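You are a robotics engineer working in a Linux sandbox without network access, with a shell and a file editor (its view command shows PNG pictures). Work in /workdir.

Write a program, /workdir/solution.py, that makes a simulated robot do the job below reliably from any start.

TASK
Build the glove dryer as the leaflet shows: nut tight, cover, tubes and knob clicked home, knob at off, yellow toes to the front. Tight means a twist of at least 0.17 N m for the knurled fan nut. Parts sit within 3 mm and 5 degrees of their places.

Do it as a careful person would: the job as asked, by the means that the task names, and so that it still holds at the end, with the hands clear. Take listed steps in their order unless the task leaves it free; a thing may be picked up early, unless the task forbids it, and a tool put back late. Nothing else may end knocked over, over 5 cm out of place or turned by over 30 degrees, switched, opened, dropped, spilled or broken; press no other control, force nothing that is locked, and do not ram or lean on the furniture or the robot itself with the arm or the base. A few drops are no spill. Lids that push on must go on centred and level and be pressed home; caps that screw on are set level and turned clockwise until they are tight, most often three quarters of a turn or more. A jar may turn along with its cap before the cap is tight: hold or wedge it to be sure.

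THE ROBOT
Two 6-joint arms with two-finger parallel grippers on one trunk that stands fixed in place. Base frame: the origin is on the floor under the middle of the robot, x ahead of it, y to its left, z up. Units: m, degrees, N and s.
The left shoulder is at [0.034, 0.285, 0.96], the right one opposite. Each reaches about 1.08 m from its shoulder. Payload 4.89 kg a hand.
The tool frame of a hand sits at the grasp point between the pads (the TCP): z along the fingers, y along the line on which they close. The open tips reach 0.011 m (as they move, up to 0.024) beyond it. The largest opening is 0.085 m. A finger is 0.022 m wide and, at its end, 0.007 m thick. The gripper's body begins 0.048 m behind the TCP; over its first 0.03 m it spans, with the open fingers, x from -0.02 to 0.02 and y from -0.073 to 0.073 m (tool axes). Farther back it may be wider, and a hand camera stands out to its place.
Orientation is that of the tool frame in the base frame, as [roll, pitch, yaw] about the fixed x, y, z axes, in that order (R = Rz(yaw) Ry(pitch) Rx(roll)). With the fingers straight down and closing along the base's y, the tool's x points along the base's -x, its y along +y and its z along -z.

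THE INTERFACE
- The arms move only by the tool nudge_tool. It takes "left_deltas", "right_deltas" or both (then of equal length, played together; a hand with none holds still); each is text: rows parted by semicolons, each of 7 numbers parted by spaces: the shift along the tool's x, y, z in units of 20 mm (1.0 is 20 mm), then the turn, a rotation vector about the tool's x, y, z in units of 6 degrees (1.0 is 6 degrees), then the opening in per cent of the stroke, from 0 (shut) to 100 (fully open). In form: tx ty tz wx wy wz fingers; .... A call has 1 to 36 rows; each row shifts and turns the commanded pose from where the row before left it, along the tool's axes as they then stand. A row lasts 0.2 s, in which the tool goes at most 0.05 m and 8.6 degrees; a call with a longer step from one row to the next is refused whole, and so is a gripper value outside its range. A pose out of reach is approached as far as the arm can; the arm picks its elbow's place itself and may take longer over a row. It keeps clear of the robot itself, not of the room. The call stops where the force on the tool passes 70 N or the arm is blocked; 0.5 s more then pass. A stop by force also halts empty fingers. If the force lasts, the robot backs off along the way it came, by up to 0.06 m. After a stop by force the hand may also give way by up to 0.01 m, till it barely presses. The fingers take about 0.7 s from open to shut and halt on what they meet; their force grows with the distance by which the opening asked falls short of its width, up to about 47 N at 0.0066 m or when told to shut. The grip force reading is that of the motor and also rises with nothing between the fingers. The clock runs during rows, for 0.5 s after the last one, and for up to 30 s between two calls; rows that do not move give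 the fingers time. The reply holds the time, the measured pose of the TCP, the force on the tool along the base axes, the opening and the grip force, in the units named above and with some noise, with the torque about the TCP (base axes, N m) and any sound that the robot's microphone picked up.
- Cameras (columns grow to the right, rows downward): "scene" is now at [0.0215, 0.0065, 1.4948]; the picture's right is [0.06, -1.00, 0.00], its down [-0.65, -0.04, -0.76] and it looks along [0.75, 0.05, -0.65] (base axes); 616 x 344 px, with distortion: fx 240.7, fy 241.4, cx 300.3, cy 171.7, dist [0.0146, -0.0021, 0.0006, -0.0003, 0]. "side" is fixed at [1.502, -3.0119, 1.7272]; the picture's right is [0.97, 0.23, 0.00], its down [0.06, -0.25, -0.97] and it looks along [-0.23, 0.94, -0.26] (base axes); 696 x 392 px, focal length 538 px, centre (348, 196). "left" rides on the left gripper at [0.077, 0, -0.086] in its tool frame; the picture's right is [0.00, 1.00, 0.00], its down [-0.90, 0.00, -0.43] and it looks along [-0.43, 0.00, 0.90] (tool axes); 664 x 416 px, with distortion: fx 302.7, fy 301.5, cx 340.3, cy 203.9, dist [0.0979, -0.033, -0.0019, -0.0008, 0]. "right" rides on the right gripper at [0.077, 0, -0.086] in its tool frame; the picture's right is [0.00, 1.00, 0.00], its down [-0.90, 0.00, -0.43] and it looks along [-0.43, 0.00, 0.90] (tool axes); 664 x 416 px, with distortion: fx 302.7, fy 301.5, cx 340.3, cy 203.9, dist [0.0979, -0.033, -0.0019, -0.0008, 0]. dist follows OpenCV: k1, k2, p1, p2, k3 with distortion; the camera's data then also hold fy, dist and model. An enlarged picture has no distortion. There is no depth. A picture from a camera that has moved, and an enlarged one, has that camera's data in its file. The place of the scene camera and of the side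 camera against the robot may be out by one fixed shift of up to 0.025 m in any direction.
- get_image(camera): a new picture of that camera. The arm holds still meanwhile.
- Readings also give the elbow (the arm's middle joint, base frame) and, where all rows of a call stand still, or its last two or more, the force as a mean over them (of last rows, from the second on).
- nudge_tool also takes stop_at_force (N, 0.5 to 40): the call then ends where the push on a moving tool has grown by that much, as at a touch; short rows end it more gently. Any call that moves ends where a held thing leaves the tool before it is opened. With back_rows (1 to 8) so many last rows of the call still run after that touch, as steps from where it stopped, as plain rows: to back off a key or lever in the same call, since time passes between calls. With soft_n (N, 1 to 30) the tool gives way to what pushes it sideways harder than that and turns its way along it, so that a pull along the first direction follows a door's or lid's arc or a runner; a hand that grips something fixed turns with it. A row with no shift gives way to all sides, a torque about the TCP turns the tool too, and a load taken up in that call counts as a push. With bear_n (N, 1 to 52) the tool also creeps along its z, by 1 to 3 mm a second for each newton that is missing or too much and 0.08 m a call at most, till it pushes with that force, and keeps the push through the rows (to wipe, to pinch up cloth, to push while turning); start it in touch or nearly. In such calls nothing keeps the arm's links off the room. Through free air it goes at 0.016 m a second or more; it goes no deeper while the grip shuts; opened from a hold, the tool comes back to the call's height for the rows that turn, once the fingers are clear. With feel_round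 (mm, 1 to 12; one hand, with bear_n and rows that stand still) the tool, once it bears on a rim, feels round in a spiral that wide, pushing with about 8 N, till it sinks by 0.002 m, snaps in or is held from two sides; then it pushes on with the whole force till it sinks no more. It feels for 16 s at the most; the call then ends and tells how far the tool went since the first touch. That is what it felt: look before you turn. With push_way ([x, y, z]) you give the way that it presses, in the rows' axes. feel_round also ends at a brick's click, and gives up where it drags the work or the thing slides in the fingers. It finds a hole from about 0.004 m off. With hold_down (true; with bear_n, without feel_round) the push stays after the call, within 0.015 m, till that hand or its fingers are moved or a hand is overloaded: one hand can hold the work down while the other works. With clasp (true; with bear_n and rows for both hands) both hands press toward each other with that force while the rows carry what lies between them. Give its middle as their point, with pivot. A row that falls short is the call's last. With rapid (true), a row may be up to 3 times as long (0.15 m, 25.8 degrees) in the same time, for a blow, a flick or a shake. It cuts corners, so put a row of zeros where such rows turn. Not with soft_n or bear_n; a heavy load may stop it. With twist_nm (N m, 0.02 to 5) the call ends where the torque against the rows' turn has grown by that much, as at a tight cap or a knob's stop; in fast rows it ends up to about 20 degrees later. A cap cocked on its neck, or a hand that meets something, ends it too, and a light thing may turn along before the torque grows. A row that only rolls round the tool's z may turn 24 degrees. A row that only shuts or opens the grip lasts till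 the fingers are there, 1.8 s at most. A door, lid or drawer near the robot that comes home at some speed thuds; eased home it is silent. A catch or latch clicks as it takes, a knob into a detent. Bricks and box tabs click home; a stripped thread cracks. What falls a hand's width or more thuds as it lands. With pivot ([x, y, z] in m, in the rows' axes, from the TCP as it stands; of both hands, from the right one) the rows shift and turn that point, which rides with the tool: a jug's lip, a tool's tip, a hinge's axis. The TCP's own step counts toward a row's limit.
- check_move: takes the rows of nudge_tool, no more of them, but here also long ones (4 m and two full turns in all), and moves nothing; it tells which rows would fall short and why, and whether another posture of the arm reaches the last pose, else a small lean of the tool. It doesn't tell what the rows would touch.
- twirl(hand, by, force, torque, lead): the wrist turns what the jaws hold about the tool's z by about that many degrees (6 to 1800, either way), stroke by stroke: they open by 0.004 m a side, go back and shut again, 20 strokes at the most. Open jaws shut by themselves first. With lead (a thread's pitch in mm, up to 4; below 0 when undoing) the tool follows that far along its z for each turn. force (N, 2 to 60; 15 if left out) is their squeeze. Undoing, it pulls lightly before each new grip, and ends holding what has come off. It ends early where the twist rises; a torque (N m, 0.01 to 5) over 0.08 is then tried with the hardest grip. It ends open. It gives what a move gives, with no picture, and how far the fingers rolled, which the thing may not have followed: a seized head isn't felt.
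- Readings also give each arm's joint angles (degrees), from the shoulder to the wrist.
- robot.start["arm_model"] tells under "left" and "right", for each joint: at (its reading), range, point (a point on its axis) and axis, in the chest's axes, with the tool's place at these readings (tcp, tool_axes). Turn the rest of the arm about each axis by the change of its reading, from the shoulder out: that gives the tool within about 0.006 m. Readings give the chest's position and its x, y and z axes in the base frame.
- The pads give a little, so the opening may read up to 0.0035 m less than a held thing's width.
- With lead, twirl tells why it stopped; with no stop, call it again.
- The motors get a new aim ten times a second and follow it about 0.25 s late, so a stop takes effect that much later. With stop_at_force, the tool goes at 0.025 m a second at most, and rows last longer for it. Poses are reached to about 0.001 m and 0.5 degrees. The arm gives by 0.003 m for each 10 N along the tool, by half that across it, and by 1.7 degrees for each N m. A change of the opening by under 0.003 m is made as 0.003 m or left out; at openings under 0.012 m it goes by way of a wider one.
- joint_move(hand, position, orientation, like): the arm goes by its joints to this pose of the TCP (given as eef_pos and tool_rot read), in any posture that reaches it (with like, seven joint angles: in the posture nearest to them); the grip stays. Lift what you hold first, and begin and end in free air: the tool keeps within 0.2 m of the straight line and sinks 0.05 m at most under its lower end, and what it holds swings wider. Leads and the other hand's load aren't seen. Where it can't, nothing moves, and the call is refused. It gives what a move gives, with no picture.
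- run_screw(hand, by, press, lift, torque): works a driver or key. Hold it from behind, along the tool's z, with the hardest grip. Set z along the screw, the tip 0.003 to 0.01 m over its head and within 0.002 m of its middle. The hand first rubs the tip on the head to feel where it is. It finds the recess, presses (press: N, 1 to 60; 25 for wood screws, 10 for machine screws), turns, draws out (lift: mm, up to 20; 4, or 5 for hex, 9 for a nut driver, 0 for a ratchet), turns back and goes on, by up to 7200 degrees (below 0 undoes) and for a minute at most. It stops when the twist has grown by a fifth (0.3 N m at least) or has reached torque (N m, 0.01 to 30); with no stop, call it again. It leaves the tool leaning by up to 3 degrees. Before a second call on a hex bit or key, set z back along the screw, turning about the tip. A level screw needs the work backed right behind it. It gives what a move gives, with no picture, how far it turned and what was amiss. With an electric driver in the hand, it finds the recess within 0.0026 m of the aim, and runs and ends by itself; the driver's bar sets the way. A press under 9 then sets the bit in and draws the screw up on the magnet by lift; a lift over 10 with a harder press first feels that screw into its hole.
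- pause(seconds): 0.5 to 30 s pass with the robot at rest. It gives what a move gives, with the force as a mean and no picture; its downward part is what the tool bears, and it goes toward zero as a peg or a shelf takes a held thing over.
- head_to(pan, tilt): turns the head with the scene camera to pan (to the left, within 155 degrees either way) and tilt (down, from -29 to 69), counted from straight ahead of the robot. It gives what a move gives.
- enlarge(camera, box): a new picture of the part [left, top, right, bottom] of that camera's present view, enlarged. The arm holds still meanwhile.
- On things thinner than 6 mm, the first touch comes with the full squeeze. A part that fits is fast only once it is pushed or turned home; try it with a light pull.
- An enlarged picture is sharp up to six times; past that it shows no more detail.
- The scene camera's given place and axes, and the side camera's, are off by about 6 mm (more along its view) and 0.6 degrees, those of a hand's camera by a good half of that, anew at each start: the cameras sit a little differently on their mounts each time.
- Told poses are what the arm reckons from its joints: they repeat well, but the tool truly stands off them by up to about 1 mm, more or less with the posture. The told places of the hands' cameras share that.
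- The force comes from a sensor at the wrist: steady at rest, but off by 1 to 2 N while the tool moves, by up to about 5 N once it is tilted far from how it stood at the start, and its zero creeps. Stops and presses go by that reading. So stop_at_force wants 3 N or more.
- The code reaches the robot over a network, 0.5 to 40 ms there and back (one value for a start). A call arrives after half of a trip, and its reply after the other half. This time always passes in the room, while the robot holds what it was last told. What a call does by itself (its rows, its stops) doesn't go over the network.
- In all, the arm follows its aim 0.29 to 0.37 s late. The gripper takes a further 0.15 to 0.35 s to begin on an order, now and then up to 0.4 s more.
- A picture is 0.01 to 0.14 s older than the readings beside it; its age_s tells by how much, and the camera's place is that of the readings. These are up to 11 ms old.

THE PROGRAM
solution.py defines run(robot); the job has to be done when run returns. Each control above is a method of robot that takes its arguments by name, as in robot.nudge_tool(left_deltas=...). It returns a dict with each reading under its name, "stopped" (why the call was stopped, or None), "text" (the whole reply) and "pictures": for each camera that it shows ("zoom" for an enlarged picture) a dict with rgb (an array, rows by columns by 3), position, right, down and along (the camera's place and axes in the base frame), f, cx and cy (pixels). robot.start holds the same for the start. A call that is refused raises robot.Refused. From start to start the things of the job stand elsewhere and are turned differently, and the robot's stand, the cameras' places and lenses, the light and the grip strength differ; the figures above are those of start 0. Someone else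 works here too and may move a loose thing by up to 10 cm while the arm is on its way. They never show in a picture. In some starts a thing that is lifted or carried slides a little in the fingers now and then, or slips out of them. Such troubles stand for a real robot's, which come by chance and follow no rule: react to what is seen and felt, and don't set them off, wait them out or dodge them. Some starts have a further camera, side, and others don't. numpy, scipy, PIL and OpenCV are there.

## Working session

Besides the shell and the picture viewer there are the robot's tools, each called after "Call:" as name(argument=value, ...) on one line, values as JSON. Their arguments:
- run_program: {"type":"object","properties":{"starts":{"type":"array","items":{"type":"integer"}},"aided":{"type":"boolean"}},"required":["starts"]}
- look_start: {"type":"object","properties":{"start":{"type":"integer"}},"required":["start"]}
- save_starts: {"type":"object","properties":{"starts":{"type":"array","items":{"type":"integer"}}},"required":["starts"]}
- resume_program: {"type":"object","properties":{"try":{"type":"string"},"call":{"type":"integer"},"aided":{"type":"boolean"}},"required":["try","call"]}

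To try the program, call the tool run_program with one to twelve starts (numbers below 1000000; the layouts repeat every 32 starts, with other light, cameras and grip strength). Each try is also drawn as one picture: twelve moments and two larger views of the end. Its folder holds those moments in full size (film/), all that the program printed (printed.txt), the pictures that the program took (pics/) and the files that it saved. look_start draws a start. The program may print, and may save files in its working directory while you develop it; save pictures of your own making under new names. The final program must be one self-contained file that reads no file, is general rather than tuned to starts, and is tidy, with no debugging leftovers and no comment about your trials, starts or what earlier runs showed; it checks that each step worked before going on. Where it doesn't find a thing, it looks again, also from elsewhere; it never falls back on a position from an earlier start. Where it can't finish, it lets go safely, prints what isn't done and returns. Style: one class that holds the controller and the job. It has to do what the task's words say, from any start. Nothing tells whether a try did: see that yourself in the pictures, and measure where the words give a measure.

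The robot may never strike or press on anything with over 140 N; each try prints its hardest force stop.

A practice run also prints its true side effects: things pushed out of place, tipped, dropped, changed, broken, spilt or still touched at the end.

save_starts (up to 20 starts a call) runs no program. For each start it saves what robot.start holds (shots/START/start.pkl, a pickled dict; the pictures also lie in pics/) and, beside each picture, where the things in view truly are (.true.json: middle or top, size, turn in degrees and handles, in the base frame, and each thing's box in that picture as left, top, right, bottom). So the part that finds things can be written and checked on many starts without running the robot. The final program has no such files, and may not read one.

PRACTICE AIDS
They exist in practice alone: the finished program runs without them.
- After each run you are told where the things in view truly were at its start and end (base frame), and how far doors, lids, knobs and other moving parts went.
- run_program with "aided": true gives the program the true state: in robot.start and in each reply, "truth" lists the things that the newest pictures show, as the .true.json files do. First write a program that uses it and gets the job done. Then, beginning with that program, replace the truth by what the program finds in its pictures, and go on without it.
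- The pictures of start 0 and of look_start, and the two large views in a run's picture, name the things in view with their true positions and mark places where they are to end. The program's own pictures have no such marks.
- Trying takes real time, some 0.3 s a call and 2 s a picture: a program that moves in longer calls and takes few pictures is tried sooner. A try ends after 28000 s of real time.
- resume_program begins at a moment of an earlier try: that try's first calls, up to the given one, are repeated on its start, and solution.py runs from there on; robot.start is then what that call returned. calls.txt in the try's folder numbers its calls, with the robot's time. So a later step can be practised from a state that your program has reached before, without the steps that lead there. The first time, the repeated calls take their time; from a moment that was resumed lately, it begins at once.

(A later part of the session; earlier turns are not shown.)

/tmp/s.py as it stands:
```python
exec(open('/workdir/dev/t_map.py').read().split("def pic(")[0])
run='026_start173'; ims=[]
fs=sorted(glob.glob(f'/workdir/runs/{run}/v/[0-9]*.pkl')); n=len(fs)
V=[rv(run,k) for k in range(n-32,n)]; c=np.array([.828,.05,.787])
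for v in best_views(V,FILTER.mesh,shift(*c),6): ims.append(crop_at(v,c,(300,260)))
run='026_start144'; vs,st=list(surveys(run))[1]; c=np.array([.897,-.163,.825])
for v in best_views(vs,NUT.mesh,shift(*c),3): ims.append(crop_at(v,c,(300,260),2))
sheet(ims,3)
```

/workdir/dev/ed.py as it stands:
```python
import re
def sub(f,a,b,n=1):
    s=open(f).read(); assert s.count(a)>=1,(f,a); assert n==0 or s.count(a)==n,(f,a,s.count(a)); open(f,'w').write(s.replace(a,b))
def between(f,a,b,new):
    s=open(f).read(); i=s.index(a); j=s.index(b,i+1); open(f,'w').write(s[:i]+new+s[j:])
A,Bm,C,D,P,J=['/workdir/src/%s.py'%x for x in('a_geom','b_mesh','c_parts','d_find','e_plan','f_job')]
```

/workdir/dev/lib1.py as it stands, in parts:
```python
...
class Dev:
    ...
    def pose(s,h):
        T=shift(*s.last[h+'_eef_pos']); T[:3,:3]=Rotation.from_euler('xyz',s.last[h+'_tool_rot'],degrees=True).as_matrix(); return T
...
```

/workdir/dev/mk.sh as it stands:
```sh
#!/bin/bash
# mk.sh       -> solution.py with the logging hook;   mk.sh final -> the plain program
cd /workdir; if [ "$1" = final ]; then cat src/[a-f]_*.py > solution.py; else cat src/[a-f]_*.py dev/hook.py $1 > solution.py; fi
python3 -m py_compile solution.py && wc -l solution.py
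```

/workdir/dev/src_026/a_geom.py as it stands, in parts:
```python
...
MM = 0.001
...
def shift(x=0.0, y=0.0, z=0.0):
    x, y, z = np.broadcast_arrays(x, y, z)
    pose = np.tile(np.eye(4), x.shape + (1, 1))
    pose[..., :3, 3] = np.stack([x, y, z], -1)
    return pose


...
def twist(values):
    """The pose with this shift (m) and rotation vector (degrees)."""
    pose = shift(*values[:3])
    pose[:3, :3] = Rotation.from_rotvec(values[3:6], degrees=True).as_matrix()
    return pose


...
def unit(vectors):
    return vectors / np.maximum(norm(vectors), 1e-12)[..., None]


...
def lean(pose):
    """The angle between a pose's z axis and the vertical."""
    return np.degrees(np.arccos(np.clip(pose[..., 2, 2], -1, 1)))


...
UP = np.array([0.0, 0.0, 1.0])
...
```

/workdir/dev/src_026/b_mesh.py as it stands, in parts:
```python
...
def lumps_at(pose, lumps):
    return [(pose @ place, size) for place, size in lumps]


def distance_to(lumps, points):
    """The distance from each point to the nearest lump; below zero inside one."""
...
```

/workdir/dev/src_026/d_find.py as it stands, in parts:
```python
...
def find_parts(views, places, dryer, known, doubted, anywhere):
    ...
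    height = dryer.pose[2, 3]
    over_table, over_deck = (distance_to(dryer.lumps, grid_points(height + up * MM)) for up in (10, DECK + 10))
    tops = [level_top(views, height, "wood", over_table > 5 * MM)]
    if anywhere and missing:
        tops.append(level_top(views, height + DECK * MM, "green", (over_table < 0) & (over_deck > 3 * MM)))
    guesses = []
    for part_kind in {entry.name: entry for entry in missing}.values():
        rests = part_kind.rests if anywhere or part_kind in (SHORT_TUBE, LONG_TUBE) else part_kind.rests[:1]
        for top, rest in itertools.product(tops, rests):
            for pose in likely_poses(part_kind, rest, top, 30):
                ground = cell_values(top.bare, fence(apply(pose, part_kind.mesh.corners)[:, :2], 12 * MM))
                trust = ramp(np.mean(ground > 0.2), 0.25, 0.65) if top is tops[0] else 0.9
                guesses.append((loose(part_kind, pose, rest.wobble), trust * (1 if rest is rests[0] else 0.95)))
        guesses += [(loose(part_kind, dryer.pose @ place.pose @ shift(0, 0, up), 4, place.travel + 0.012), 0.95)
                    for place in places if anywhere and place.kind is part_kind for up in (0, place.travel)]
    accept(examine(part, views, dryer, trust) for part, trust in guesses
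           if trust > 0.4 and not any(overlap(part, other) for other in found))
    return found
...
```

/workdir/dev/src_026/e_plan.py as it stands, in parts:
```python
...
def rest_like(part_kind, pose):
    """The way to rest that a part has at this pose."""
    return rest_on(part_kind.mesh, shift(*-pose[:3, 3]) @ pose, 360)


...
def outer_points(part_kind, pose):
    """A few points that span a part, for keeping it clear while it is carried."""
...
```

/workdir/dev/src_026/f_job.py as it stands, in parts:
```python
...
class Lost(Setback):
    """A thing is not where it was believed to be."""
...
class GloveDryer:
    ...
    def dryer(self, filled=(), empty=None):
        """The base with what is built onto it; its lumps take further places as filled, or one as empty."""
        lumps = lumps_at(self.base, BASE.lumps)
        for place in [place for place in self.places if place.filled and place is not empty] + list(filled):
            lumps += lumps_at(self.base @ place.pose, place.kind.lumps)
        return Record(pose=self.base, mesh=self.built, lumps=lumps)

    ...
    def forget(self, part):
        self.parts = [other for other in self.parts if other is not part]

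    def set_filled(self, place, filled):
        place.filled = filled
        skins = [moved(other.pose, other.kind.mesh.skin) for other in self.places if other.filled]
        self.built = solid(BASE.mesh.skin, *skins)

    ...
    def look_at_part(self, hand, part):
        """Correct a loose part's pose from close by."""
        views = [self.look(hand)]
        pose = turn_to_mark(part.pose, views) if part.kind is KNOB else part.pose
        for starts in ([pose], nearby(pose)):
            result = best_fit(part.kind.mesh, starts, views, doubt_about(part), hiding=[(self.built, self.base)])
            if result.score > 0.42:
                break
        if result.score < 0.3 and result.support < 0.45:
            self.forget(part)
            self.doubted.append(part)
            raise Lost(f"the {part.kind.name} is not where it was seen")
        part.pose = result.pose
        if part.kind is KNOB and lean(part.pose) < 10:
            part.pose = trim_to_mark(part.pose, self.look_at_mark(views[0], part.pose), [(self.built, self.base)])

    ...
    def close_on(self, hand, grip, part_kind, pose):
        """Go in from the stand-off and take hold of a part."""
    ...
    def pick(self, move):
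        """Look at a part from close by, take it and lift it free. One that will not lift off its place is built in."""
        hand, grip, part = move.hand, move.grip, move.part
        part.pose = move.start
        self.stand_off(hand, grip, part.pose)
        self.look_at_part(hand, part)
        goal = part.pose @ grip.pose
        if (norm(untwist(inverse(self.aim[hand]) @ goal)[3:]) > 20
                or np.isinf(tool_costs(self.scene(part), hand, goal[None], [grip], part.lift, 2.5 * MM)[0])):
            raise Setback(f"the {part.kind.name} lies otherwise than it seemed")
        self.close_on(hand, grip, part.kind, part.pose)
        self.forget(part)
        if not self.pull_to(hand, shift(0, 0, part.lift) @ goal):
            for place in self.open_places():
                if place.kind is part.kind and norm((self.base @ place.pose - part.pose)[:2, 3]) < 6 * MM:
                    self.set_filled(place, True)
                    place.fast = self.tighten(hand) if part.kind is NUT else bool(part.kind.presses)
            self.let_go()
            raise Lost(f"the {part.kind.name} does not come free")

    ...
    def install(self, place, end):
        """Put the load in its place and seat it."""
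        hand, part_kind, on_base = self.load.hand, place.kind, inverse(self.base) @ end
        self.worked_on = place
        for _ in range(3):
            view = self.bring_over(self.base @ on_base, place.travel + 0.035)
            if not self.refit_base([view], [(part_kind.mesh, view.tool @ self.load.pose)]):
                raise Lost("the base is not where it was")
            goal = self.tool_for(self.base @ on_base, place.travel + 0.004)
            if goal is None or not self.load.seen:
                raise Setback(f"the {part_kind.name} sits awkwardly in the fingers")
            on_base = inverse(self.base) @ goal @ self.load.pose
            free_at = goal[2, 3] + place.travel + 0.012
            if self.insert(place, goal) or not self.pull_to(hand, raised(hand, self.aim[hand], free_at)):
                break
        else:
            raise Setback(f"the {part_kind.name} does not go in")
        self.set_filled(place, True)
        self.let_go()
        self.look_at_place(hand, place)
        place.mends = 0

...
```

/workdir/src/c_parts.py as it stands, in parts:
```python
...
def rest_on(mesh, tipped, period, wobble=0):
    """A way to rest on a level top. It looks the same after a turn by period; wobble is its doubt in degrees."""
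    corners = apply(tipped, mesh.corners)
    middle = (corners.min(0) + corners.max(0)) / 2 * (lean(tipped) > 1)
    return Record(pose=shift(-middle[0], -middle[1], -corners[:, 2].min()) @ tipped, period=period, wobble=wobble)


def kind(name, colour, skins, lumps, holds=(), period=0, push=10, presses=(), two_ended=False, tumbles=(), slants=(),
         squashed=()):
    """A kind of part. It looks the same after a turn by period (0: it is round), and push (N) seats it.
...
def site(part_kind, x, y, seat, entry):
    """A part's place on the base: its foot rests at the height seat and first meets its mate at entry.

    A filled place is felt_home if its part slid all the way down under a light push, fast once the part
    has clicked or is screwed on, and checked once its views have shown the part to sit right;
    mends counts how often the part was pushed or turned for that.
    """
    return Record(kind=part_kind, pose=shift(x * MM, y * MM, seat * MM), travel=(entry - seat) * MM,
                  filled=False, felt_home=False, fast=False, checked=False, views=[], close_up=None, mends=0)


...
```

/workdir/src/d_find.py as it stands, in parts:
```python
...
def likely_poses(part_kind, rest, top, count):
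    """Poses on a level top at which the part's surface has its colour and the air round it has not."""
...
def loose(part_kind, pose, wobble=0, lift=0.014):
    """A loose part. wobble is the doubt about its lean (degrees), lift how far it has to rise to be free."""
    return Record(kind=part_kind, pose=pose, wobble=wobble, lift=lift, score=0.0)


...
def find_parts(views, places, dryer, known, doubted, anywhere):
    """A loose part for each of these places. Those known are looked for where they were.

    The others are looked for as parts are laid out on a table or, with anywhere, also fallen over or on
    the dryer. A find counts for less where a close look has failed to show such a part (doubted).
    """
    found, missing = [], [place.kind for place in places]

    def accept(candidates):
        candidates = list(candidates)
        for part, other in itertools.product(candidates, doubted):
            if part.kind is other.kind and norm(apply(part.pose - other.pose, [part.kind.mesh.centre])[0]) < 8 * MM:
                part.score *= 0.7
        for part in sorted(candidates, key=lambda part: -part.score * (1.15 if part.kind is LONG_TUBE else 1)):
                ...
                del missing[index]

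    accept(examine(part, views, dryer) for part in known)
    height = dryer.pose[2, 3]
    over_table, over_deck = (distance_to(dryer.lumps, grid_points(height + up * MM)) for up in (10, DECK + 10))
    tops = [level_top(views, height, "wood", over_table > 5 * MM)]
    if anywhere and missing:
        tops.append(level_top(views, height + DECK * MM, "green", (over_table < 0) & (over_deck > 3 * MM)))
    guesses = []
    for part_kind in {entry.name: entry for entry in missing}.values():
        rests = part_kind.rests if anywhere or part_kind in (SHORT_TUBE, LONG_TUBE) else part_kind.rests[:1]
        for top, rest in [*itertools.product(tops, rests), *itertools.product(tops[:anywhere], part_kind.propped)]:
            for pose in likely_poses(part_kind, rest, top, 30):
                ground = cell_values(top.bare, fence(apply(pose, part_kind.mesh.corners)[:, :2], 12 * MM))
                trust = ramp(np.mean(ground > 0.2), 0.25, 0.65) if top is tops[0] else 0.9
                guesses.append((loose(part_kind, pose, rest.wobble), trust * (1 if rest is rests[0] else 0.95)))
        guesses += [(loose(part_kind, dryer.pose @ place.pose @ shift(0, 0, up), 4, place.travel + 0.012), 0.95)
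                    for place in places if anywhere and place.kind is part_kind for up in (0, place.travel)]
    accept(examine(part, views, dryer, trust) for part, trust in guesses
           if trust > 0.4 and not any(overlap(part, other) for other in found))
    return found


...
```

View /tmp/a.png

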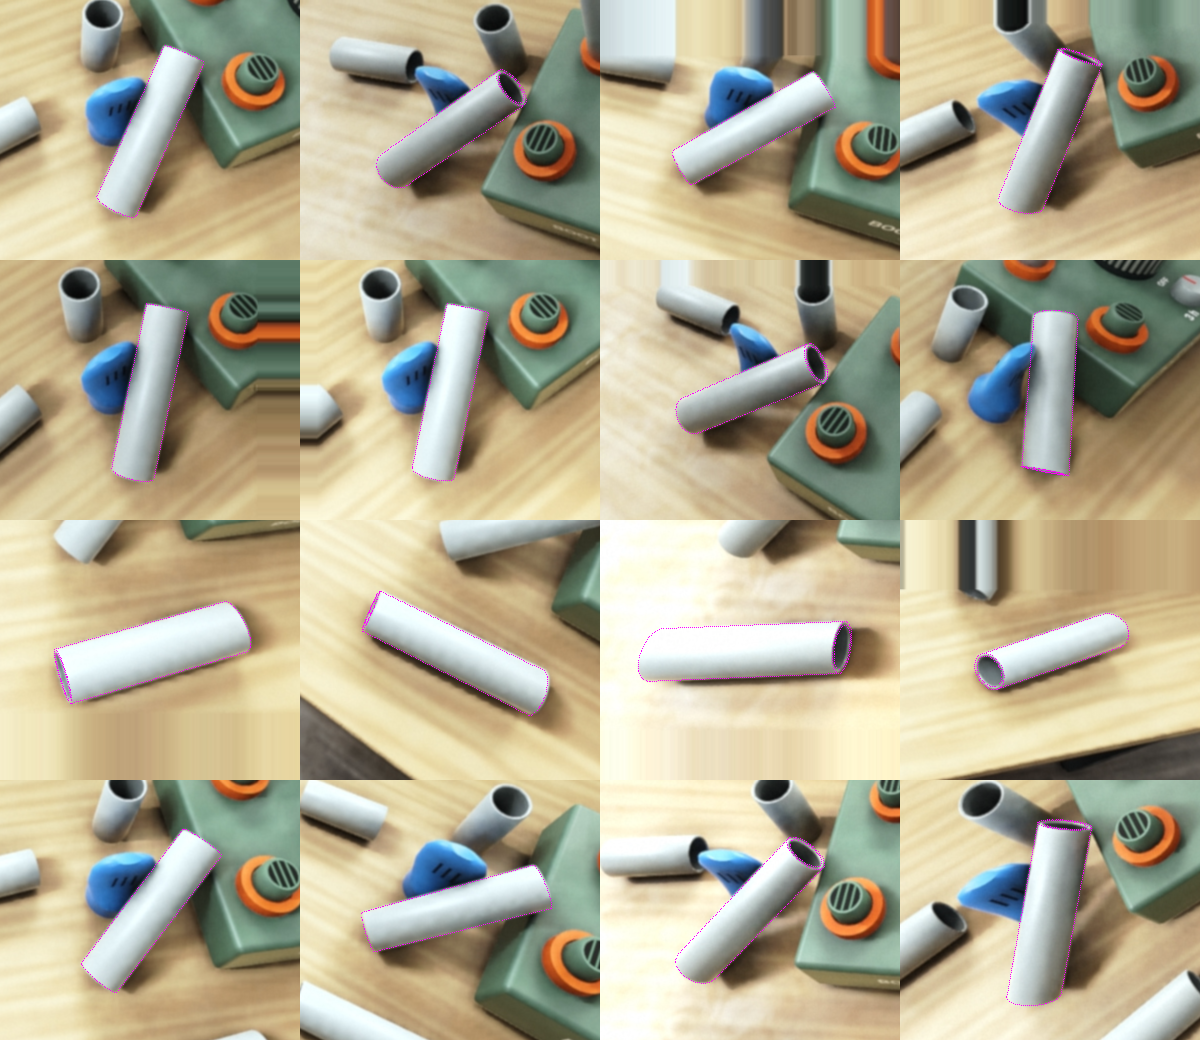

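```bash
cd /workdir; python3 - <<'E'
exec(open('dev/ed.py').read())
sub(D,'''        for top, rest in [*itertools.product(tops, rests), *itertools.product(tops[:anywhere], part_kind.propped)]:
''','''        for top, rest in itertools.product(tops, rests):
''')
sub(D,'''        guesses += [(loose(part_kind, dryer.pose @ place.pose @ shift(0, 0, up), 4, place.travel + 0.012), 0.95)
                    for place in places if anywhere and place.kind is part_kind for up in (0, place.travel)]
''','''        if anywhere:
            guesses += [(loose(part_kind, dryer.pose @ place.pose @ shift(0, 0, up), 4, place.travel + 0.012), 0.9)
                        for place in places if place.kind is part_kind for up in (0, place.travel)]
            guesses += [(loose(part_kind, pose, rest.wobble), 0.85)
                        for rest in part_kind.propped for pose in likely_poses(part_kind, rest, tops[0], 30)
                        if distance_to(props, outer_points(part_kind, pose)).min() < 10 * MM]
''')
sub(D,'''    guesses = []
    for part_kind in {entry''','''    guesses, props = [], dryer.lumps + [entry for part in found for entry in lumps_at(part.pose, part.kind.lumps)]
    for part_kind in {entry''')
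sub(D,'''    The others are looked for as parts are laid out on a table or, with anywhere, also fallen over or on
    the dryer. A find counts for less where a close look has failed to show such a part (doubted).
''','''    The others are looked for as parts are laid out on a table or, with anywhere, also fallen over, propped up
    or on the dryer. A find counts for less where a close look or a grip has failed on such a part (doubted).
''')
sub(P,'''    """The way to rest that a part has at this pose."""
    return rest_on(part_kind.mesh, shift(*-pose[:3, 3]) @ pose, 360)
''','''    """The way to rest that a part has at this pose, or comes to once nothing props it up."""
    tipped = shift(*-pose[:3, 3]) @ pose
    if part_kind.propped and 15 < lean(pose) < 165:
        tipped = twist(np.r_[0, 0, 0, unit(np.cross(UP, pose[:3, 2])) * (90 - lean(pose))]) @ tipped
    return rest_on(part_kind.mesh, tipped, 360)
''')
sub(J,'''    def set_filled(self, place, filled):
''','''    def doubt(self, part):
        self.forget(part)
        self.doubted.append(part)

    def set_filled(self, place, filled):
''')
sub(J,'''            self.forget(part)
            self.doubted.append(part)
            raise Lost(f"the {part.kind.name} is not where it was seen")
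''','''            self.doubt(part)
            raise Lost(f"the {part.kind.name} is not where it was seen")
''')
sub(J,'''        self.close_on(hand, grip, part.kind, part.pose)
        self.forget(part)
''','''        try:
            self.close_on(hand, grip, part.kind, part.pose)
        except Lost:
            self.doubt(part)
            raise
        self.forget(part)
''')
E
KIND='long tube' python3 dev/t_prop.py 026_start173 -1 -2 -3 &  KIND='fan nut' FORGET='fan nut' python3 dev/t_prop.py 026_start144 1 2 3 4 > /tmp/o144.txt; wait; cat /tmp/o144.txt
```

```text
7 sweeps [0, 69, 113, 145, 177, 212, 244]
    long tube guess [ 0.768 -0.7    0.757] lean 90 trust 0.95 -> [ 0.7935 -0.7072  0.757 ] lean 90 head 0 score 0.17
    long tube guess [ 1.172 -0.096  0.757] lean 90 trust 0.91 -> [ 1.1672 -0.0727  0.757 ] lean 90 head 103 score 0.16
    long tube guess [ 0.924 -0.7    0.757] lean 90 trust 0.95 -> [ 0.9103 -0.7065  0.757 ] lean 90 head 1 score 0.17
    long tube guess [1.104 0.204 0.757] lean 90 trust 0.71 -> [1.1043 0.2009 0.757 ] lean 90 head 103 score 0.17
    long tube guess [0.828  0.052  0.7849] lean 65 trust 0.85 -> [0.8285 0.0495 0.7866] lean 62 head -48 score 0.56
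    long tube guess [0.82   0.06   0.8031] lean 42 trust 0.85 -> [0.8247 0.0532 0.7966] lean 51 head -48 score 0.27
    long tube guess [0.84   0.036  0.8031] lean 42 trust 0.85 -> [0.8391 0.0377 0.8023] lean 54 head -48 score 0.16
-1 7 of 7 17s
   long tube [0.8285 0.0495 0.7866] lean 62 score 0.56
    long tube guess [ 1.172 -0.096  0.757] lean 90 trust 0.91 -> [ 1.1667 -0.072   0.757 ] lean 90 head 103 score 0.17
    long tube guess [1.104 0.212 0.757] lean 90 trust 0.79 -> [1.1047 0.2012 0.757 ] lean 90 head 103 score 0.16
    long tube guess [0.828  0.052  0.7849] lean 65 trust 0.85 -> [0.8283 0.0499 0.7866] lean 62 head -48 score 0.51
    long tube guess [0.82   0.06   0.8031] lean 42 trust 0.85 -> [0.8237 0.0547 0.7988] lean 50 head -48 score 0.24
    long tube guess [0.844  0.032  0.8031] lean 42 trust 0.85 -> [0.8429 0.0342 0.8044] lean 54 head -47 score 0.19
-2 7 of 7 17s
   long tube [0.8283 0.0499 0.7866] lean 62 score 0.51
    long tube guess [0.7064 0.0513 0.757 ] lean 90 trust 1.00 -> [0.7061 0.0511 0.757 ] lean 90 head 98 score 0.61
    long tube guess [0.828  0.052  0.7849] lean 65 trust 0.85 -> [0.8285 0.0494 0.7865] lean 63 head -48 score 0.56
    long tube guess [0.84   0.032  0.8031] lean 42 trust 0.85 -> [0.8413 0.0341 0.8023] lean 56 head -50 score 0.19
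    long tube guess [0.82   0.06   0.8031] lean 42 trust 0.85 -> [0.823  0.0554 0.8   ] lean 45 head -47 score 0.22
-3 8 of 8 15s
   long tube [0.7061 0.0511 0.757 ] lean 90 score 0.61
   long tube [0.8285 0.0494 0.7865] lean 63 score 0.56
7 sweeps [0, 48, 81, 114, 147, 180, 213]
    fan nut guess [0.7    0.06   0.7452] lean 0 trust 1.00 -> [0.6983 0.0616 0.7452] lean 0 head 33 score 0.46
    fan nut guess [ 0.936  -0.524   0.7452] lean 0 trust 1.00 -> [ 0.929  -0.5282  0.7452] lean 0 head 66 score 0.38
    fan nut guess [0.7    0.06   0.7517] lean 90 trust 0.95 -> [0.6901 0.056  0.7517] lean 90 head -2 score 0.27
    fan nut guess [ 0.932  -0.52    0.7517] lean 90 trust 0.95 -> [ 0.9267 -0.509   0.7517] lean 90 head 67 score 0.38
    fan nut guess [ 0.748  -0.524   0.7517] lean 90 trust 0.95 -> [ 0.7467 -0.5231  0.7517] lean 90 head 5 score 0.35
    fan nut guess [0.74   0.136  0.7517] lean 90 trust 0.95 -> [0.7385 0.1525 0.7517] lean 90 head 135 score 0.20
    fan nut guess [ 0.752  -0.668   0.7517] lean 90 trust 0.95 -> [ 0.7404 -0.6713  0.7517] lean 90 head 5 score 0.39
    fan nut guess [0.704  0.136  0.7517] lean 90 trust 0.95 -> [0.7011 0.1572 0.7517] lean 90 head -3 score 0.22
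    fan nut guess [ 0.8988 -0.1631  0.8282] lean 0 trust 0.90 -> [ 0.8959 -0.1674  0.8282] lean 1 head 102 score 0.55
    fan nut guess [ 0.8988 -0.1631  0.8392] lean 0 trust 0.90 -> [ 0.8867 -0.1688  0.8344] lean 11 head 80 score 0.47
1 17 of 17 7s
   fan nut [ 0.8959 -0.1674  0.8282] lean 1 score 0.55
    fan nut guess [0.7    0.06   0.7452] lean 0 trust 1.00 -> [0.6976 0.0617 0.7452] lean 0 head 65 score 0.58
    fan nut guess [0.7    0.06   0.7517] lean 90 trust 0.95 -> [0.703  0.0581 0.7517] lean 90 head 2 score 0.29
    fan nut guess [ 0.752  -0.672   0.7517] lean 90 trust 0.95 -> [ 0.7417 -0.6789  0.7517] lean 90 head 14 score 0.37
    fan nut guess [ 0.752  -0.528   0.7517] lean 90 trust 0.95 -> [ 0.7494 -0.52    0.7517] lean 90 head 22 score 0.35
    fan nut guess [ 0.932  -0.516   0.7517] lean 90 trust 0.95 -> [ 0.9316 -0.5133  0.7517] lean 90 head 61 score 0.25
    fan nut guess [ 0.8988 -0.1629  0.8282] lean 0 trust 0.90 -> [ 0.8893 -0.164   0.8259] lean 6 head 1 score 0.49
    fan nut guess [ 0.8988 -0.1629  0.8392] lean 0 trust 0.90 -> [ 0.894  -0.1663  0.8304] lean 9 head -64 score 0.49
2 17 of 17 6s
   fan nut [0.6976 0.0617 0.7452] lean 0 score 0.58
    fan nut guess [0.7    0.06   0.7452] lean 0 trust 1.00 -> [0.6979 0.0619 0.7452] lean 0 head 46 score 0.53
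    fan nut guess [ 0.76   -0.672   0.7452] lean 0 trust 1.00 -> [ 0.7725 -0.672   0.7452] lean 0 head 157 score 0.28
    fan nut guess [ 0.76   -0.532   0.7452] lean 0 trust 1.00 -> [ 0.7479 -0.527   0.7452] lean 0 head 80 score 0.27
    fan nut guess [0.7    0.06   0.7517] lean 90 trust 0.95 -> [0.6907 0.0561 0.7517] lean 90 head -2 score 0.28
    fan nut guess [ 0.752  -0.528   0.7517] lean 90 trust 0.95 -> [ 0.7484 -0.5154  0.7517] lean 90 head 27 score 0.42
    fan nut guess [ 0.756  -0.664   0.7517] lean 90 trust 0.95 -> [ 0.7402 -0.6731  0.7517] lean 90 head 6 score 0.41
    fan nut guess [ 0.932  -0.524   0.7517] lean 90 trust 0.95 -> [ 0.9259 -0.515   0.7517] lean 90 head 32 score 0.38
    fan nut guess [ 0.756  -0.58    0.7517] lean 90 trust 0.95 -> [ 0.759  -0.5815  0.7517] lean 90 head 93 score 0.22
    fan nut guess [ 0.72   -0.7     0.7517] lean 90 trust 0.95 -> [ 0.7236 -0.6856  0.7517] lean 90 head 77 score 0.17
    fan nut guess [ 0.8985 -0.163   0.8282] lean 0 trust 0.90 -> [ 0.8963 -0.1672  0.8276] lean 1 head 62 score 0.51
    fan nut guess [ 0.8985 -0.163   0.8392] lean 0 trust 0.90 -> [ 0.8948 -0.1675  0.8296] lean 3 head -119 score 0.54
3 17 of 17 7s
   fan nut [ 0.8948 -0.1675  0.8296] lean 3 score 0.54
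    fan nut guess [0.7    0.06   0.7452] lean 0 trust 1.00 -> [0.6978 0.0618 0.7452] lean 0 head 46 score 0.52
    fan nut guess [ 0.94   -0.524   0.7452] lean 0 trust 1.00 -> [ 0.9293 -0.5283  0.7452] lean 0 head 38 score 0.38
    fan nut guess [ 0.76   -0.672   0.7452] lean 0 trust 1.00 -> [ 0.7719 -0.6716  0.7452] lean 0 head 179 score 0.31
    fan nut guess [ 0.752  -0.528   0.7452] lean 0 trust 1.00 -> [ 0.7471 -0.525   0.7452] lean 0 head -22 score 0.29
    fan nut guess [0.696  0.064  0.7517] lean 90 trust 0.95 -> [0.6899 0.0563 0.7517] lean 90 head -3 score 0.28
    fan nut guess [ 0.932  -0.52    0.7517] lean 90 trust 0.95 -> [ 0.9255 -0.5201  0.7517] lean 90 head 66 score 0.36
    fan nut guess [ 0.748  -0.524   0.7517] lean 90 trust 0.95 -> [ 0.7489 -0.5268  0.7517] lean 90 head -1 score 0.34
    fan nut guess [ 0.752  -0.668   0.7517] lean 90 trust 0.95 -> [ 0.7408 -0.6716  0.7517] lean 90 head 6 score 0.35
    fan nut guess [ 0.752  -0.62    0.7517] lean 90 trust 0.95 -> [ 0.7517 -0.6262  0.7517] lean 90 head 11 score 0.34
    fan nut guess [ 0.868  -0.7     0.7517] lean 90 trust 0.95 -> [ 0.8553 -0.6982  0.7517] lean 90 head 13 score 0.17
    fan nut guess [ 0.752  -0.58    0.7517] lean 90 trust 0.95 -> [ 0.7493 -0.5795  0.7517] lean 90 head 4 score 0.35
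    fan nut guess [0.704  0.136  0.7517] lean 90 trust 0.95 -> [0.7033 0.1616 0.7517] lean 90 head 101 score 0.26
    fan nut guess [ 1.296  -0.212   0.7517] lean 90 trust 0.95 -> [ 1.3093 -0.1966  0.7517] lean 90 head 91 score 0.21
    fan nut guess [ 0.992  -0.184   0.8127] lean 90 trust 0.85 -> [ 0.9859 -0.1703  0.8127] lean 90 head 4 score 0.39
    fan nut guess [ 0.8997 -0.1626  0.8282] lean 0 trust 0.90 -> [ 0.8983 -0.1665  0.8272] lean 1 head 33 score 0.52
    fan nut guess [ 0.8997 -0.1626  0.8392] lean 0 trust 0.90 -> [ 0.8884 -0.1668  0.8319] lean 8 head 23 score 0.45
4 17 of 17 8s
   fan nut [0.6978 0.0618 0.7452] lean 0 score 0.52
```

```bash
cd /workdir; python3 - <<'E'
exec(open('dev/ed.py').read())
sub(C,'''    A filled place is felt_home if its part slid all the way down under a light push, fast once the part
    has clicked or is screwed on, and checked once its views have shown the part to sit right;
    mends counts how often the part was pushed or turned for that.
''','''    A place is tried once a part has been carried toward it. A filled one is felt_home if its part slid all the
    way down under a light push, fast once the part has clicked or is screwed on, and checked once its views
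    have shown the part to sit right; mends counts how often the part was pushed or turned for that.
''')
sub(C,'''travel=(entry - seat) * MM,
                  filled=False,''','''travel=(entry - seat) * MM, tried=False,
                  filled=False,''')
sub(D,'''        if anywhere:
            guesses += [(loose(part_kind, dryer.pose @ place.pose @ shift(0, 0, up), 4, place.travel + 0.012), 0.9)
                        for place in places if place.kind is part_kind for up in (0, place.travel)]
            guesses += [(loose(part_kind, pose, rest.wobble), 0.85)
                        for rest in part_kind.propped for pose in likely_poses(part_kind, rest, tops[0], 30)
                        if distance_to(props, outer_points(part_kind, pose)).min() < 10 * MM]
''','''        if any(place.tried and place.kind is part_kind for place in places):
            guesses += [(loose(part_kind, dryer.pose @ place.pose @ shift(0, 0, up), 4, place.travel + 0.012), 0.95)
                        for place in places if place.kind is part_kind for up in (0, place.travel)]
        for rest in part_kind.propped if anywhere else ():
            guesses += [(loose(part_kind, pose, rest.wobble), 0.85)
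                        for pose in likely_poses(part_kind, rest, tops[0], 30)
                        if distance_to(props, outer_points(part_kind, pose)).min() < 10 * MM]
''')
sub(D,'''    The others are looked for as parts are laid out on a table or, with anywhere, also fallen over, propped up
    or on the dryer. A find counts for less where a close look or a grip has failed on such a part (doubted).
''','''    The others are looked for as parts are laid out on a table and at the places tried; with anywhere also
    fallen over, propped up or on the dryer's deck. A find counts for less where a close look or a grip has
    failed on such a part (doubted).
''')
sub(J,'''        self.worked_on = place
        for _ in range(3):
            view = self.bring_over''','''        self.worked_on, place.tried = place, True
        for _ in range(3):
            view = self.bring_over''')
E
awk 'length>120' src/*.py; grep -n "site(\|leaflet_steps\|find_parts" dev/*.py | cut -c1-160 | head -20; grep -n "slipped\|PRINT" runs/026_start173/log.txt | head -20; ls runs/026_start173/v/state* | tail -8
```

```text
dev/b_close.py:5:places=[p for st in leaflet_steps() for p in st]; R=[]
dev/b_find.py:1:# b_find.py TAG k n [patch.py] : find_parts on the first sweep of every stored try
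dev/b_find.py:18:    dryer=Record(pose=B,mesh=BASE.mesh,lumps=lumps_at(B,BASE.lumps)); places=[p for st in leaflet_steps() for p in st]
dev/b_find.py:19:    P=find_parts(V,places,dryer,[],[],False)
dev/b_later.py:14:        j=GloveDryer.__new__(GloveDryer); j.places=[p for s in leaflet_steps() for p in s]; j.base=st['base']
dev/b_later.py:17:        P=find_parts(vs,j.open_places(),j.dryer(),[loose(K[n],p,*e) for (n,p),e,s in zip(st['parts'],st['extra'],same) if s],[],True)
dev/final_022.py:573:def site(part_kind, x, y, seat, entry):
dev/final_022.py:584:def leaflet_steps():
dev/final_022.py:586:    return [[site(FAN, 0, 0, 65, 94)],
dev/final_022.py:587:            [site(NUT, 0, 0, 83, 94)],
dev/final_022.py:588:            [site(FILTER, 0, 0, DECK, 94)],
dev/final_022.py:589:            [site(COVER, 0, 0, DECK, 99)],
dev/final_022.py:590:            [site(KNOB, 0, -68, DECK, 71), site(CARTRIDGE, 0, 72, DECK, 79)],
dev/final_022.py:591:            [site(COLLAR, x, y, DECK, 91) for x, y in FRONT_SPIGOTS + REAR_SPIGOTS],
dev/final_022.py:592:            [site(SHORT_TUBE, x, y, 73, 91) for x, y in FRONT_SPIGOTS]
dev/final_022.py:593:            + [site(LONG_TUBE, x, y, 73, 91) for x, y in REAR_SPIGOTS],
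dev/final_022.py:594:            [site(GLOVE, x, y, 53 + SHORT, 73 + SHORT) for x, y in FRONT_SPIGOTS]
dev/final_022.py:595:            + [site(BOOT, x, y, 53 + LONG, 73 + LONG) for x, y in REAR_SPIGOTS]]
dev/final_022.py:855:def find_parts(views, places, dryer, known, doubted, anywhere):
dev/final_022.py:1401:        self.steps = leaflet_steps()
542:PRINT trying again, as the long tube slipped out of the fingers
651:PRINT trying again, as no long tube is in sight
699:PRINT stopped, as DEV: enough sweeps; not done: short tube, short tube, long tube, glove nozzle, glove nozzle, boot nozzle, boot nozzle
runs/026_start173/v/state0201.pkl
runs/026_start173/v/state0257.pkl
runs/026_start173/v/state0275.pkl
runs/026_start173/v/state0291.pkl
runs/026_start173/v/state0305.pkl
runs/026_start173/v/state0325.pkl
runs/026_start173/v/state0459.pkl
runs/026_start173/v/state0480.pkl
```

```bash
cd /workdir; grep -n "next_move\|PRINT\|^survey" runs/026_start173/log.txt | tail -12 | cut -c1-220; sed -n 478,483p runs/026_start173/calls.txt; printf 'RESUME=("026_start173",480); MAX_SWEEPS=12\n' > /tmp/snip.py; dev/mk.sh /tmp/snip.py
```

```text
361:survey()
386:next_move([4]) = MOVE(collar right <0.7780 0.1568 0.7390 l0 h30> tool<0.7776 0.1565 0.7642 l170 h-150> w48 -> <0.9440 -0.2463 0.8000 l0 h1> tool<0.9435 -0.2463 0.8252 l170 h-179> cost 2.7 site) cpu 1.4
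422:next_move([4]) = MOVE(collar left <0.7177 0.2752 0.7390 l0 h0> tool<0.7172 0.2752 0.7642 l170 h-180> w48 -> <0.8313 -0.0434 0.8000 l0 h-29> tool<0.8309 -0.0432 0.8252 l170 h151> cost 2.7 site) 
457:next_move([4]) = MOVE(collar left <0.8220 0.3356 0.7390 l0 h-0> tool<0.8220 0.3356 0.7630 l180 h180> w48 -> <0.7000 -0.1080 0.7390 l0 h-30> tool<0.7000 -0.1080 0.7630 l180 h150> cost 5.0 table) 
483:next_move([4]) = MOVE(collar right <0.7004 -0.1077 0.7390 l0 h15> tool<0.7004 -0.1077 0.7630 l180 h-165> w48 -> <0.8386 -0.2645 0.8000 l0 h1> tool<0.8386 -0.2645 0.8240 l180 h-179> cost 2.5 site) 
522:next_move([4]) = MOVE(long tube left <0.9393 0.2858 0.7390 l0 h0> tool<0.9327 0.2858 0.8644 l150 h180> w36 -> <0.9395 -0.0559 0.8120 l0 h-29> tool<0.9337 -0.0527 0.9374 l150 h151> cost 4.0 site) cpu 1.2
542:PRINT trying again, as the long tube slipped out of the fingers
545:survey()
612:next_move([4]) = MOVE(long tube left <0.7154 -0.0183 0.7570 l90 h-84> tool<0.6991 0.1031 0.7670 l140 h-82> w36 -> <0.9395 -0.0565 0.8120 l0 h-14> tool<0.9297 -0.0541 0.9345 l130 h166> cost 6.0 site) cpu 1.1
651:PRINT trying again, as no long tube is in sight
654:survey()
699:PRINT stopped, as DEV: enough sweeps; not done: short tube, short tube, long tube, glove nozzle, glove nozzle, boot nozzle, boot nozzle
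478 835.4 s nudge_tool
479 836.3 s nudge_tool
480 836.3 s enlarge
481 839.4 s nudge_tool
482 843.1 s nudge_tool
483 845.4 s nudge_tool
2269 solution.py
```

Call:
resume_program(try="026_start173", call=480, aided=true)

```text
start 173: the program ran to its end; ended at 1280 s after 274 calls; force stops 0; side effects: none; picture: runs/027_start173/film.png
truly, at the start (base frame, m): glove dryer base middle [0.887, -0.153, 0.787], turned -89.0 degrees; fan middle [0.958, 0.133, 0.749], turned 41.0 degrees; air filter middle [0.712, 0.423, 0.759], turned 81.0 degrees; scent cartridge middle [0.644, -0.07, 0.76], turned -170.0 degrees; seal collar middle [0.778, 0.157, 0.746], turned 160.0 degrees; boot nozzle middle [0.948, 0.388, 0.77], turned 142.0 degrees; seal collar middle [0.718, 0.276, 0.746], turned -51.0 degrees; boot nozzle middle [0.834, -0.408, 0.77], turned -6.0 degrees; seal collar middle [0.822, 0.336, 0.746], turned 3.0 degrees; glove nozzle middle [0.855, 0.071, 0.781], turned 81.0 degrees; seal collar middle [0.659, 0.001, 0.746], turned 12.0 degrees; glove nozzle middle [0.725, -0.386, 0.781], turned 100.0 degrees; knurled fan nut middle [0.716, 0.004, 0.745], turned 180.0 degrees; fan cover middle [0.72, -0.279, 0.77], turned -168.0 degrees; timer knob middle [0.707, -0.125, 0.748], turned -45.0 degrees; long air tube middle [0.939, 0.286, 0.81], turned 165.0 degrees
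truly, at the end (base frame, m): glove dryer base middle [0.887, -0.153, 0.787], turned -89.0 degrees; fan middle [0.887, -0.153, 0.814], turned 27.0 degrees; air filter middle [0.887, -0.152, 0.82], turned 41.0 degrees; scent cartridge middle [0.959, -0.151, 0.821], turned 91.0 degrees; seal collar middle [0.944, -0.247, 0.807], turned 133.0 degrees; boot nozzle middle [0.929, -0.247, 0.963], turned -89.0 degrees; seal collar middle [0.832, -0.044, 0.807], turned -79.0 degrees; boot nozzle middle [0.925, -0.057, 0.963], turned -89.0 degrees; seal collar middle [0.837, -0.264, 0.807], turned -43.0 degrees; glove nozzle middle [0.837, -0.264, 0.915], turned -89.0 degrees; seal collar middle [0.939, -0.056, 0.807], turned -134.0 degrees; glove nozzle middle [0.832, -0.044, 0.915], turned -87.0 degrees; knurled fan nut middle [0.887, -0.153, 0.828], turned 153.0 degrees; fan cover middle [0.887, -0.153, 0.832], turned -152.0 degrees; timer knob middle [0.819, -0.154, 0.809], turned -88.0 degrees; long air tube middle [0.944, -0.246, 0.883], turned -167.0 degrees
t=836 trying again, as no long tube is in sight
t=1274 the glove dryer is built
```

```bash
cd /workdir; grep -n "next_move\|PRINT\|^survey\|SEAT\|now \[" runs/027_start173/log.txt | cut -c1-240
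```

```text
1:PRINT trying again, as no long tube is in sight
4:survey()
27:next_move([4]) = MOVE(long tube right <0.7864 0.0961 0.7546 l63 h-42> tool<0.8620 0.0123 0.8304 l176 h134> w36 -> <0.9437 -0.2461 0.8120 l0 h1> tool<0.9279 -0.2465 0.9471 l120 h-179> cost 8.0 site) cpu 1.5
36:    now [long tube <0.7843 0.0965 0.7565 l64 h-42>] est-true [-1.2  0.4  0.7] yaw -0.0
58:  SEAT long tube True miss [-2.   0.6  0.1] tilt 60 fast True
67:next_move([4]) = MOVE(short tube left <0.9318 0.0529 0.7390 l0 h-15> tool<0.9296 0.0534 0.8060 l170 h165> w36 -> <0.8311 -0.0437 0.8120 l0 h-29> tool<0.8290 -0.0426 0.8790 l170 h151> cost 2.8 site) cpu 1.2
77:    now [short tube <0.9329 0.0522 0.7390 l0 h-15>] truth-
99:  SEAT short tube True miss [ 1.1  0.5 -0.3] tilt 11 fast True
107:next_move([4]) = MOVE(short tube left <0.8883 0.1356 0.7570 l90 h58> tool<0.8791 0.1974 0.7670 l140 h-81> w36 -> <0.8378 -0.2640 0.8120 l0 h-29> tool<0.8290 -0.2592 0.8745 l130 h151> cost 5.9 site) 
115:    now [short tube <0.8900 0.1353 0.7570 l90 h49>] truth-
140:  SEAT short tube True miss [ 0.8 -0.4  1.7] tilt 50 fast True
148:next_move([4]) = MOVE(glove nozzle right <0.7259 -0.3859 0.7390 l0 h-80> tool<0.7259 -0.3859 0.8135 l180 h100> w17 -> <0.8356 -0.0433 0.8720 l0 h91> tool<0.8356 -0.0433 0.9465 l180 h-89> cost 2.6 site) 
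158:    now [glove nozzle <0.7250 -0.3863 0.7390 l0 h-79>] est-true [-0.  -0.2 -0.5] yaw 0.7
180:  SEAT glove nozzle True miss [ 0.   0.6 -0.4] tilt 0 fast False
188:next_move([4]) = MOVE(glove nozzle left <0.8613 0.0688 0.7390 l0 h90> tool<0.8613 0.0688 0.8135 l180 h90> w17 -> <0.7160 0.1800 0.7390 l0 h180> tool<0.7160 0.1800 0.8135 l180 h180> cost 5.2 table) cpu 2.7
198:    now [glove nozzle <0.8613 0.0680 0.7390 l0 h92>] est-true [ 0.3 -1.  -0.5] yaw 1.9
215:next_move([4]) = MOVE(glove nozzle right <0.7168 0.1800 0.7390 l0 h-0> tool<0.7168 0.1800 0.8135 l180 h180> w17 -> <0.8368 -0.2630 0.8720 l0 h91> tool<0.8367 -0.2630 0.9464 l180 h-89> cost 2.6 site) 
226:    now [glove nozzle <0.7155 0.1806 0.7390 l0 h-1>] est-true [-0.5 -0.4 -0.5] yaw -0.5
247:  SEAT glove nozzle True miss [ 0.2 -0.1  0.2] tilt 0 fast False
255:next_move([4]) = MOVE(boot nozzle right <0.8359 -0.3926 0.7390 l0 h-5> tool<0.8355 -0.3971 0.7865 l160 h-95> w43 -> <0.9389 -0.0557 0.9320 l0 h-89> tool<0.9344 -0.0558 0.9795 l160 h-179> cost 3.9 site) cpu 1.6
263:    now [boot nozzle <0.8349 -0.3920 0.7390 l0 h-6>] est-true [-0.5  1.1 -0.9] yaw 0.4
285:  SEAT boot nozzle True miss [ 1.   0.4 -0.1] tilt 20 fast False
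293:next_move([4]) = MOVE(boot nozzle left <0.9393 0.3773 0.7390 l0 h143> tool<0.9393 0.3773 0.7873 l180 h53> w43 -> <0.7480 0.1800 0.7390 l0 h-60> tool<0.7480 0.1800 0.7873 l180 h-150> cost 5.3 table) cpu 1.3
304:    now [boot nozzle <0.9384 0.3763 0.7390 l0 h142>] est-true [-0.4  0.2 -0.9] yaw 0.4
321:next_move([4]) = MOVE(boot nozzle right <0.7487 0.1804 0.7390 l0 h-60> tool<0.7467 0.1792 0.7871 l170 h-150> w43 -> <0.9435 -0.2461 0.9320 l0 h-89> tool<0.9412 -0.2461 0.9801 l170 h-179> cost 2.7 site) 
331:    now [boot nozzle <0.7469 0.1806 0.7390 l0 h-60>] est-true [-1.1  0.1 -0.9] yaw -0.0
353:  SEAT boot nozzle True miss [0.2 0.2 0.1] tilt 10 fast False
361:survey()
421:PRINT the glove dryer is built
```

View /workdir/runs/027_start173/film.png

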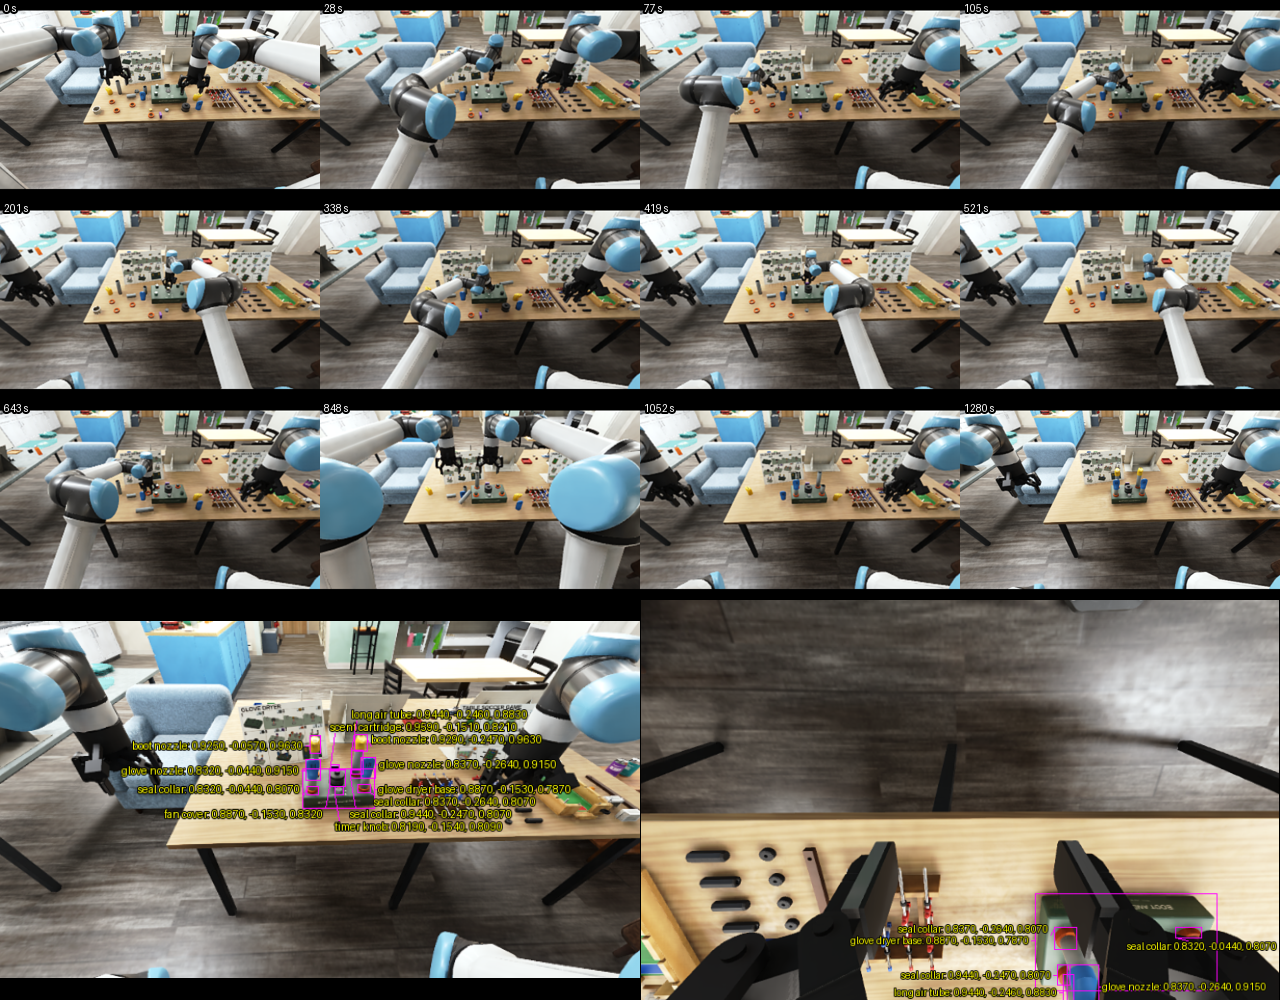

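```bash
cd /workdir; dev/mk.sh final; cp solution.py dev/final_028.py; rm -rf dev/src_028; cp -r src dev/src_028; grep -c "hook\|open(" solution.py; df -h /workdir | tail -1
```

```text
2146 solution.py
0
/dev/vda        252G   15G   67G  18% /
```

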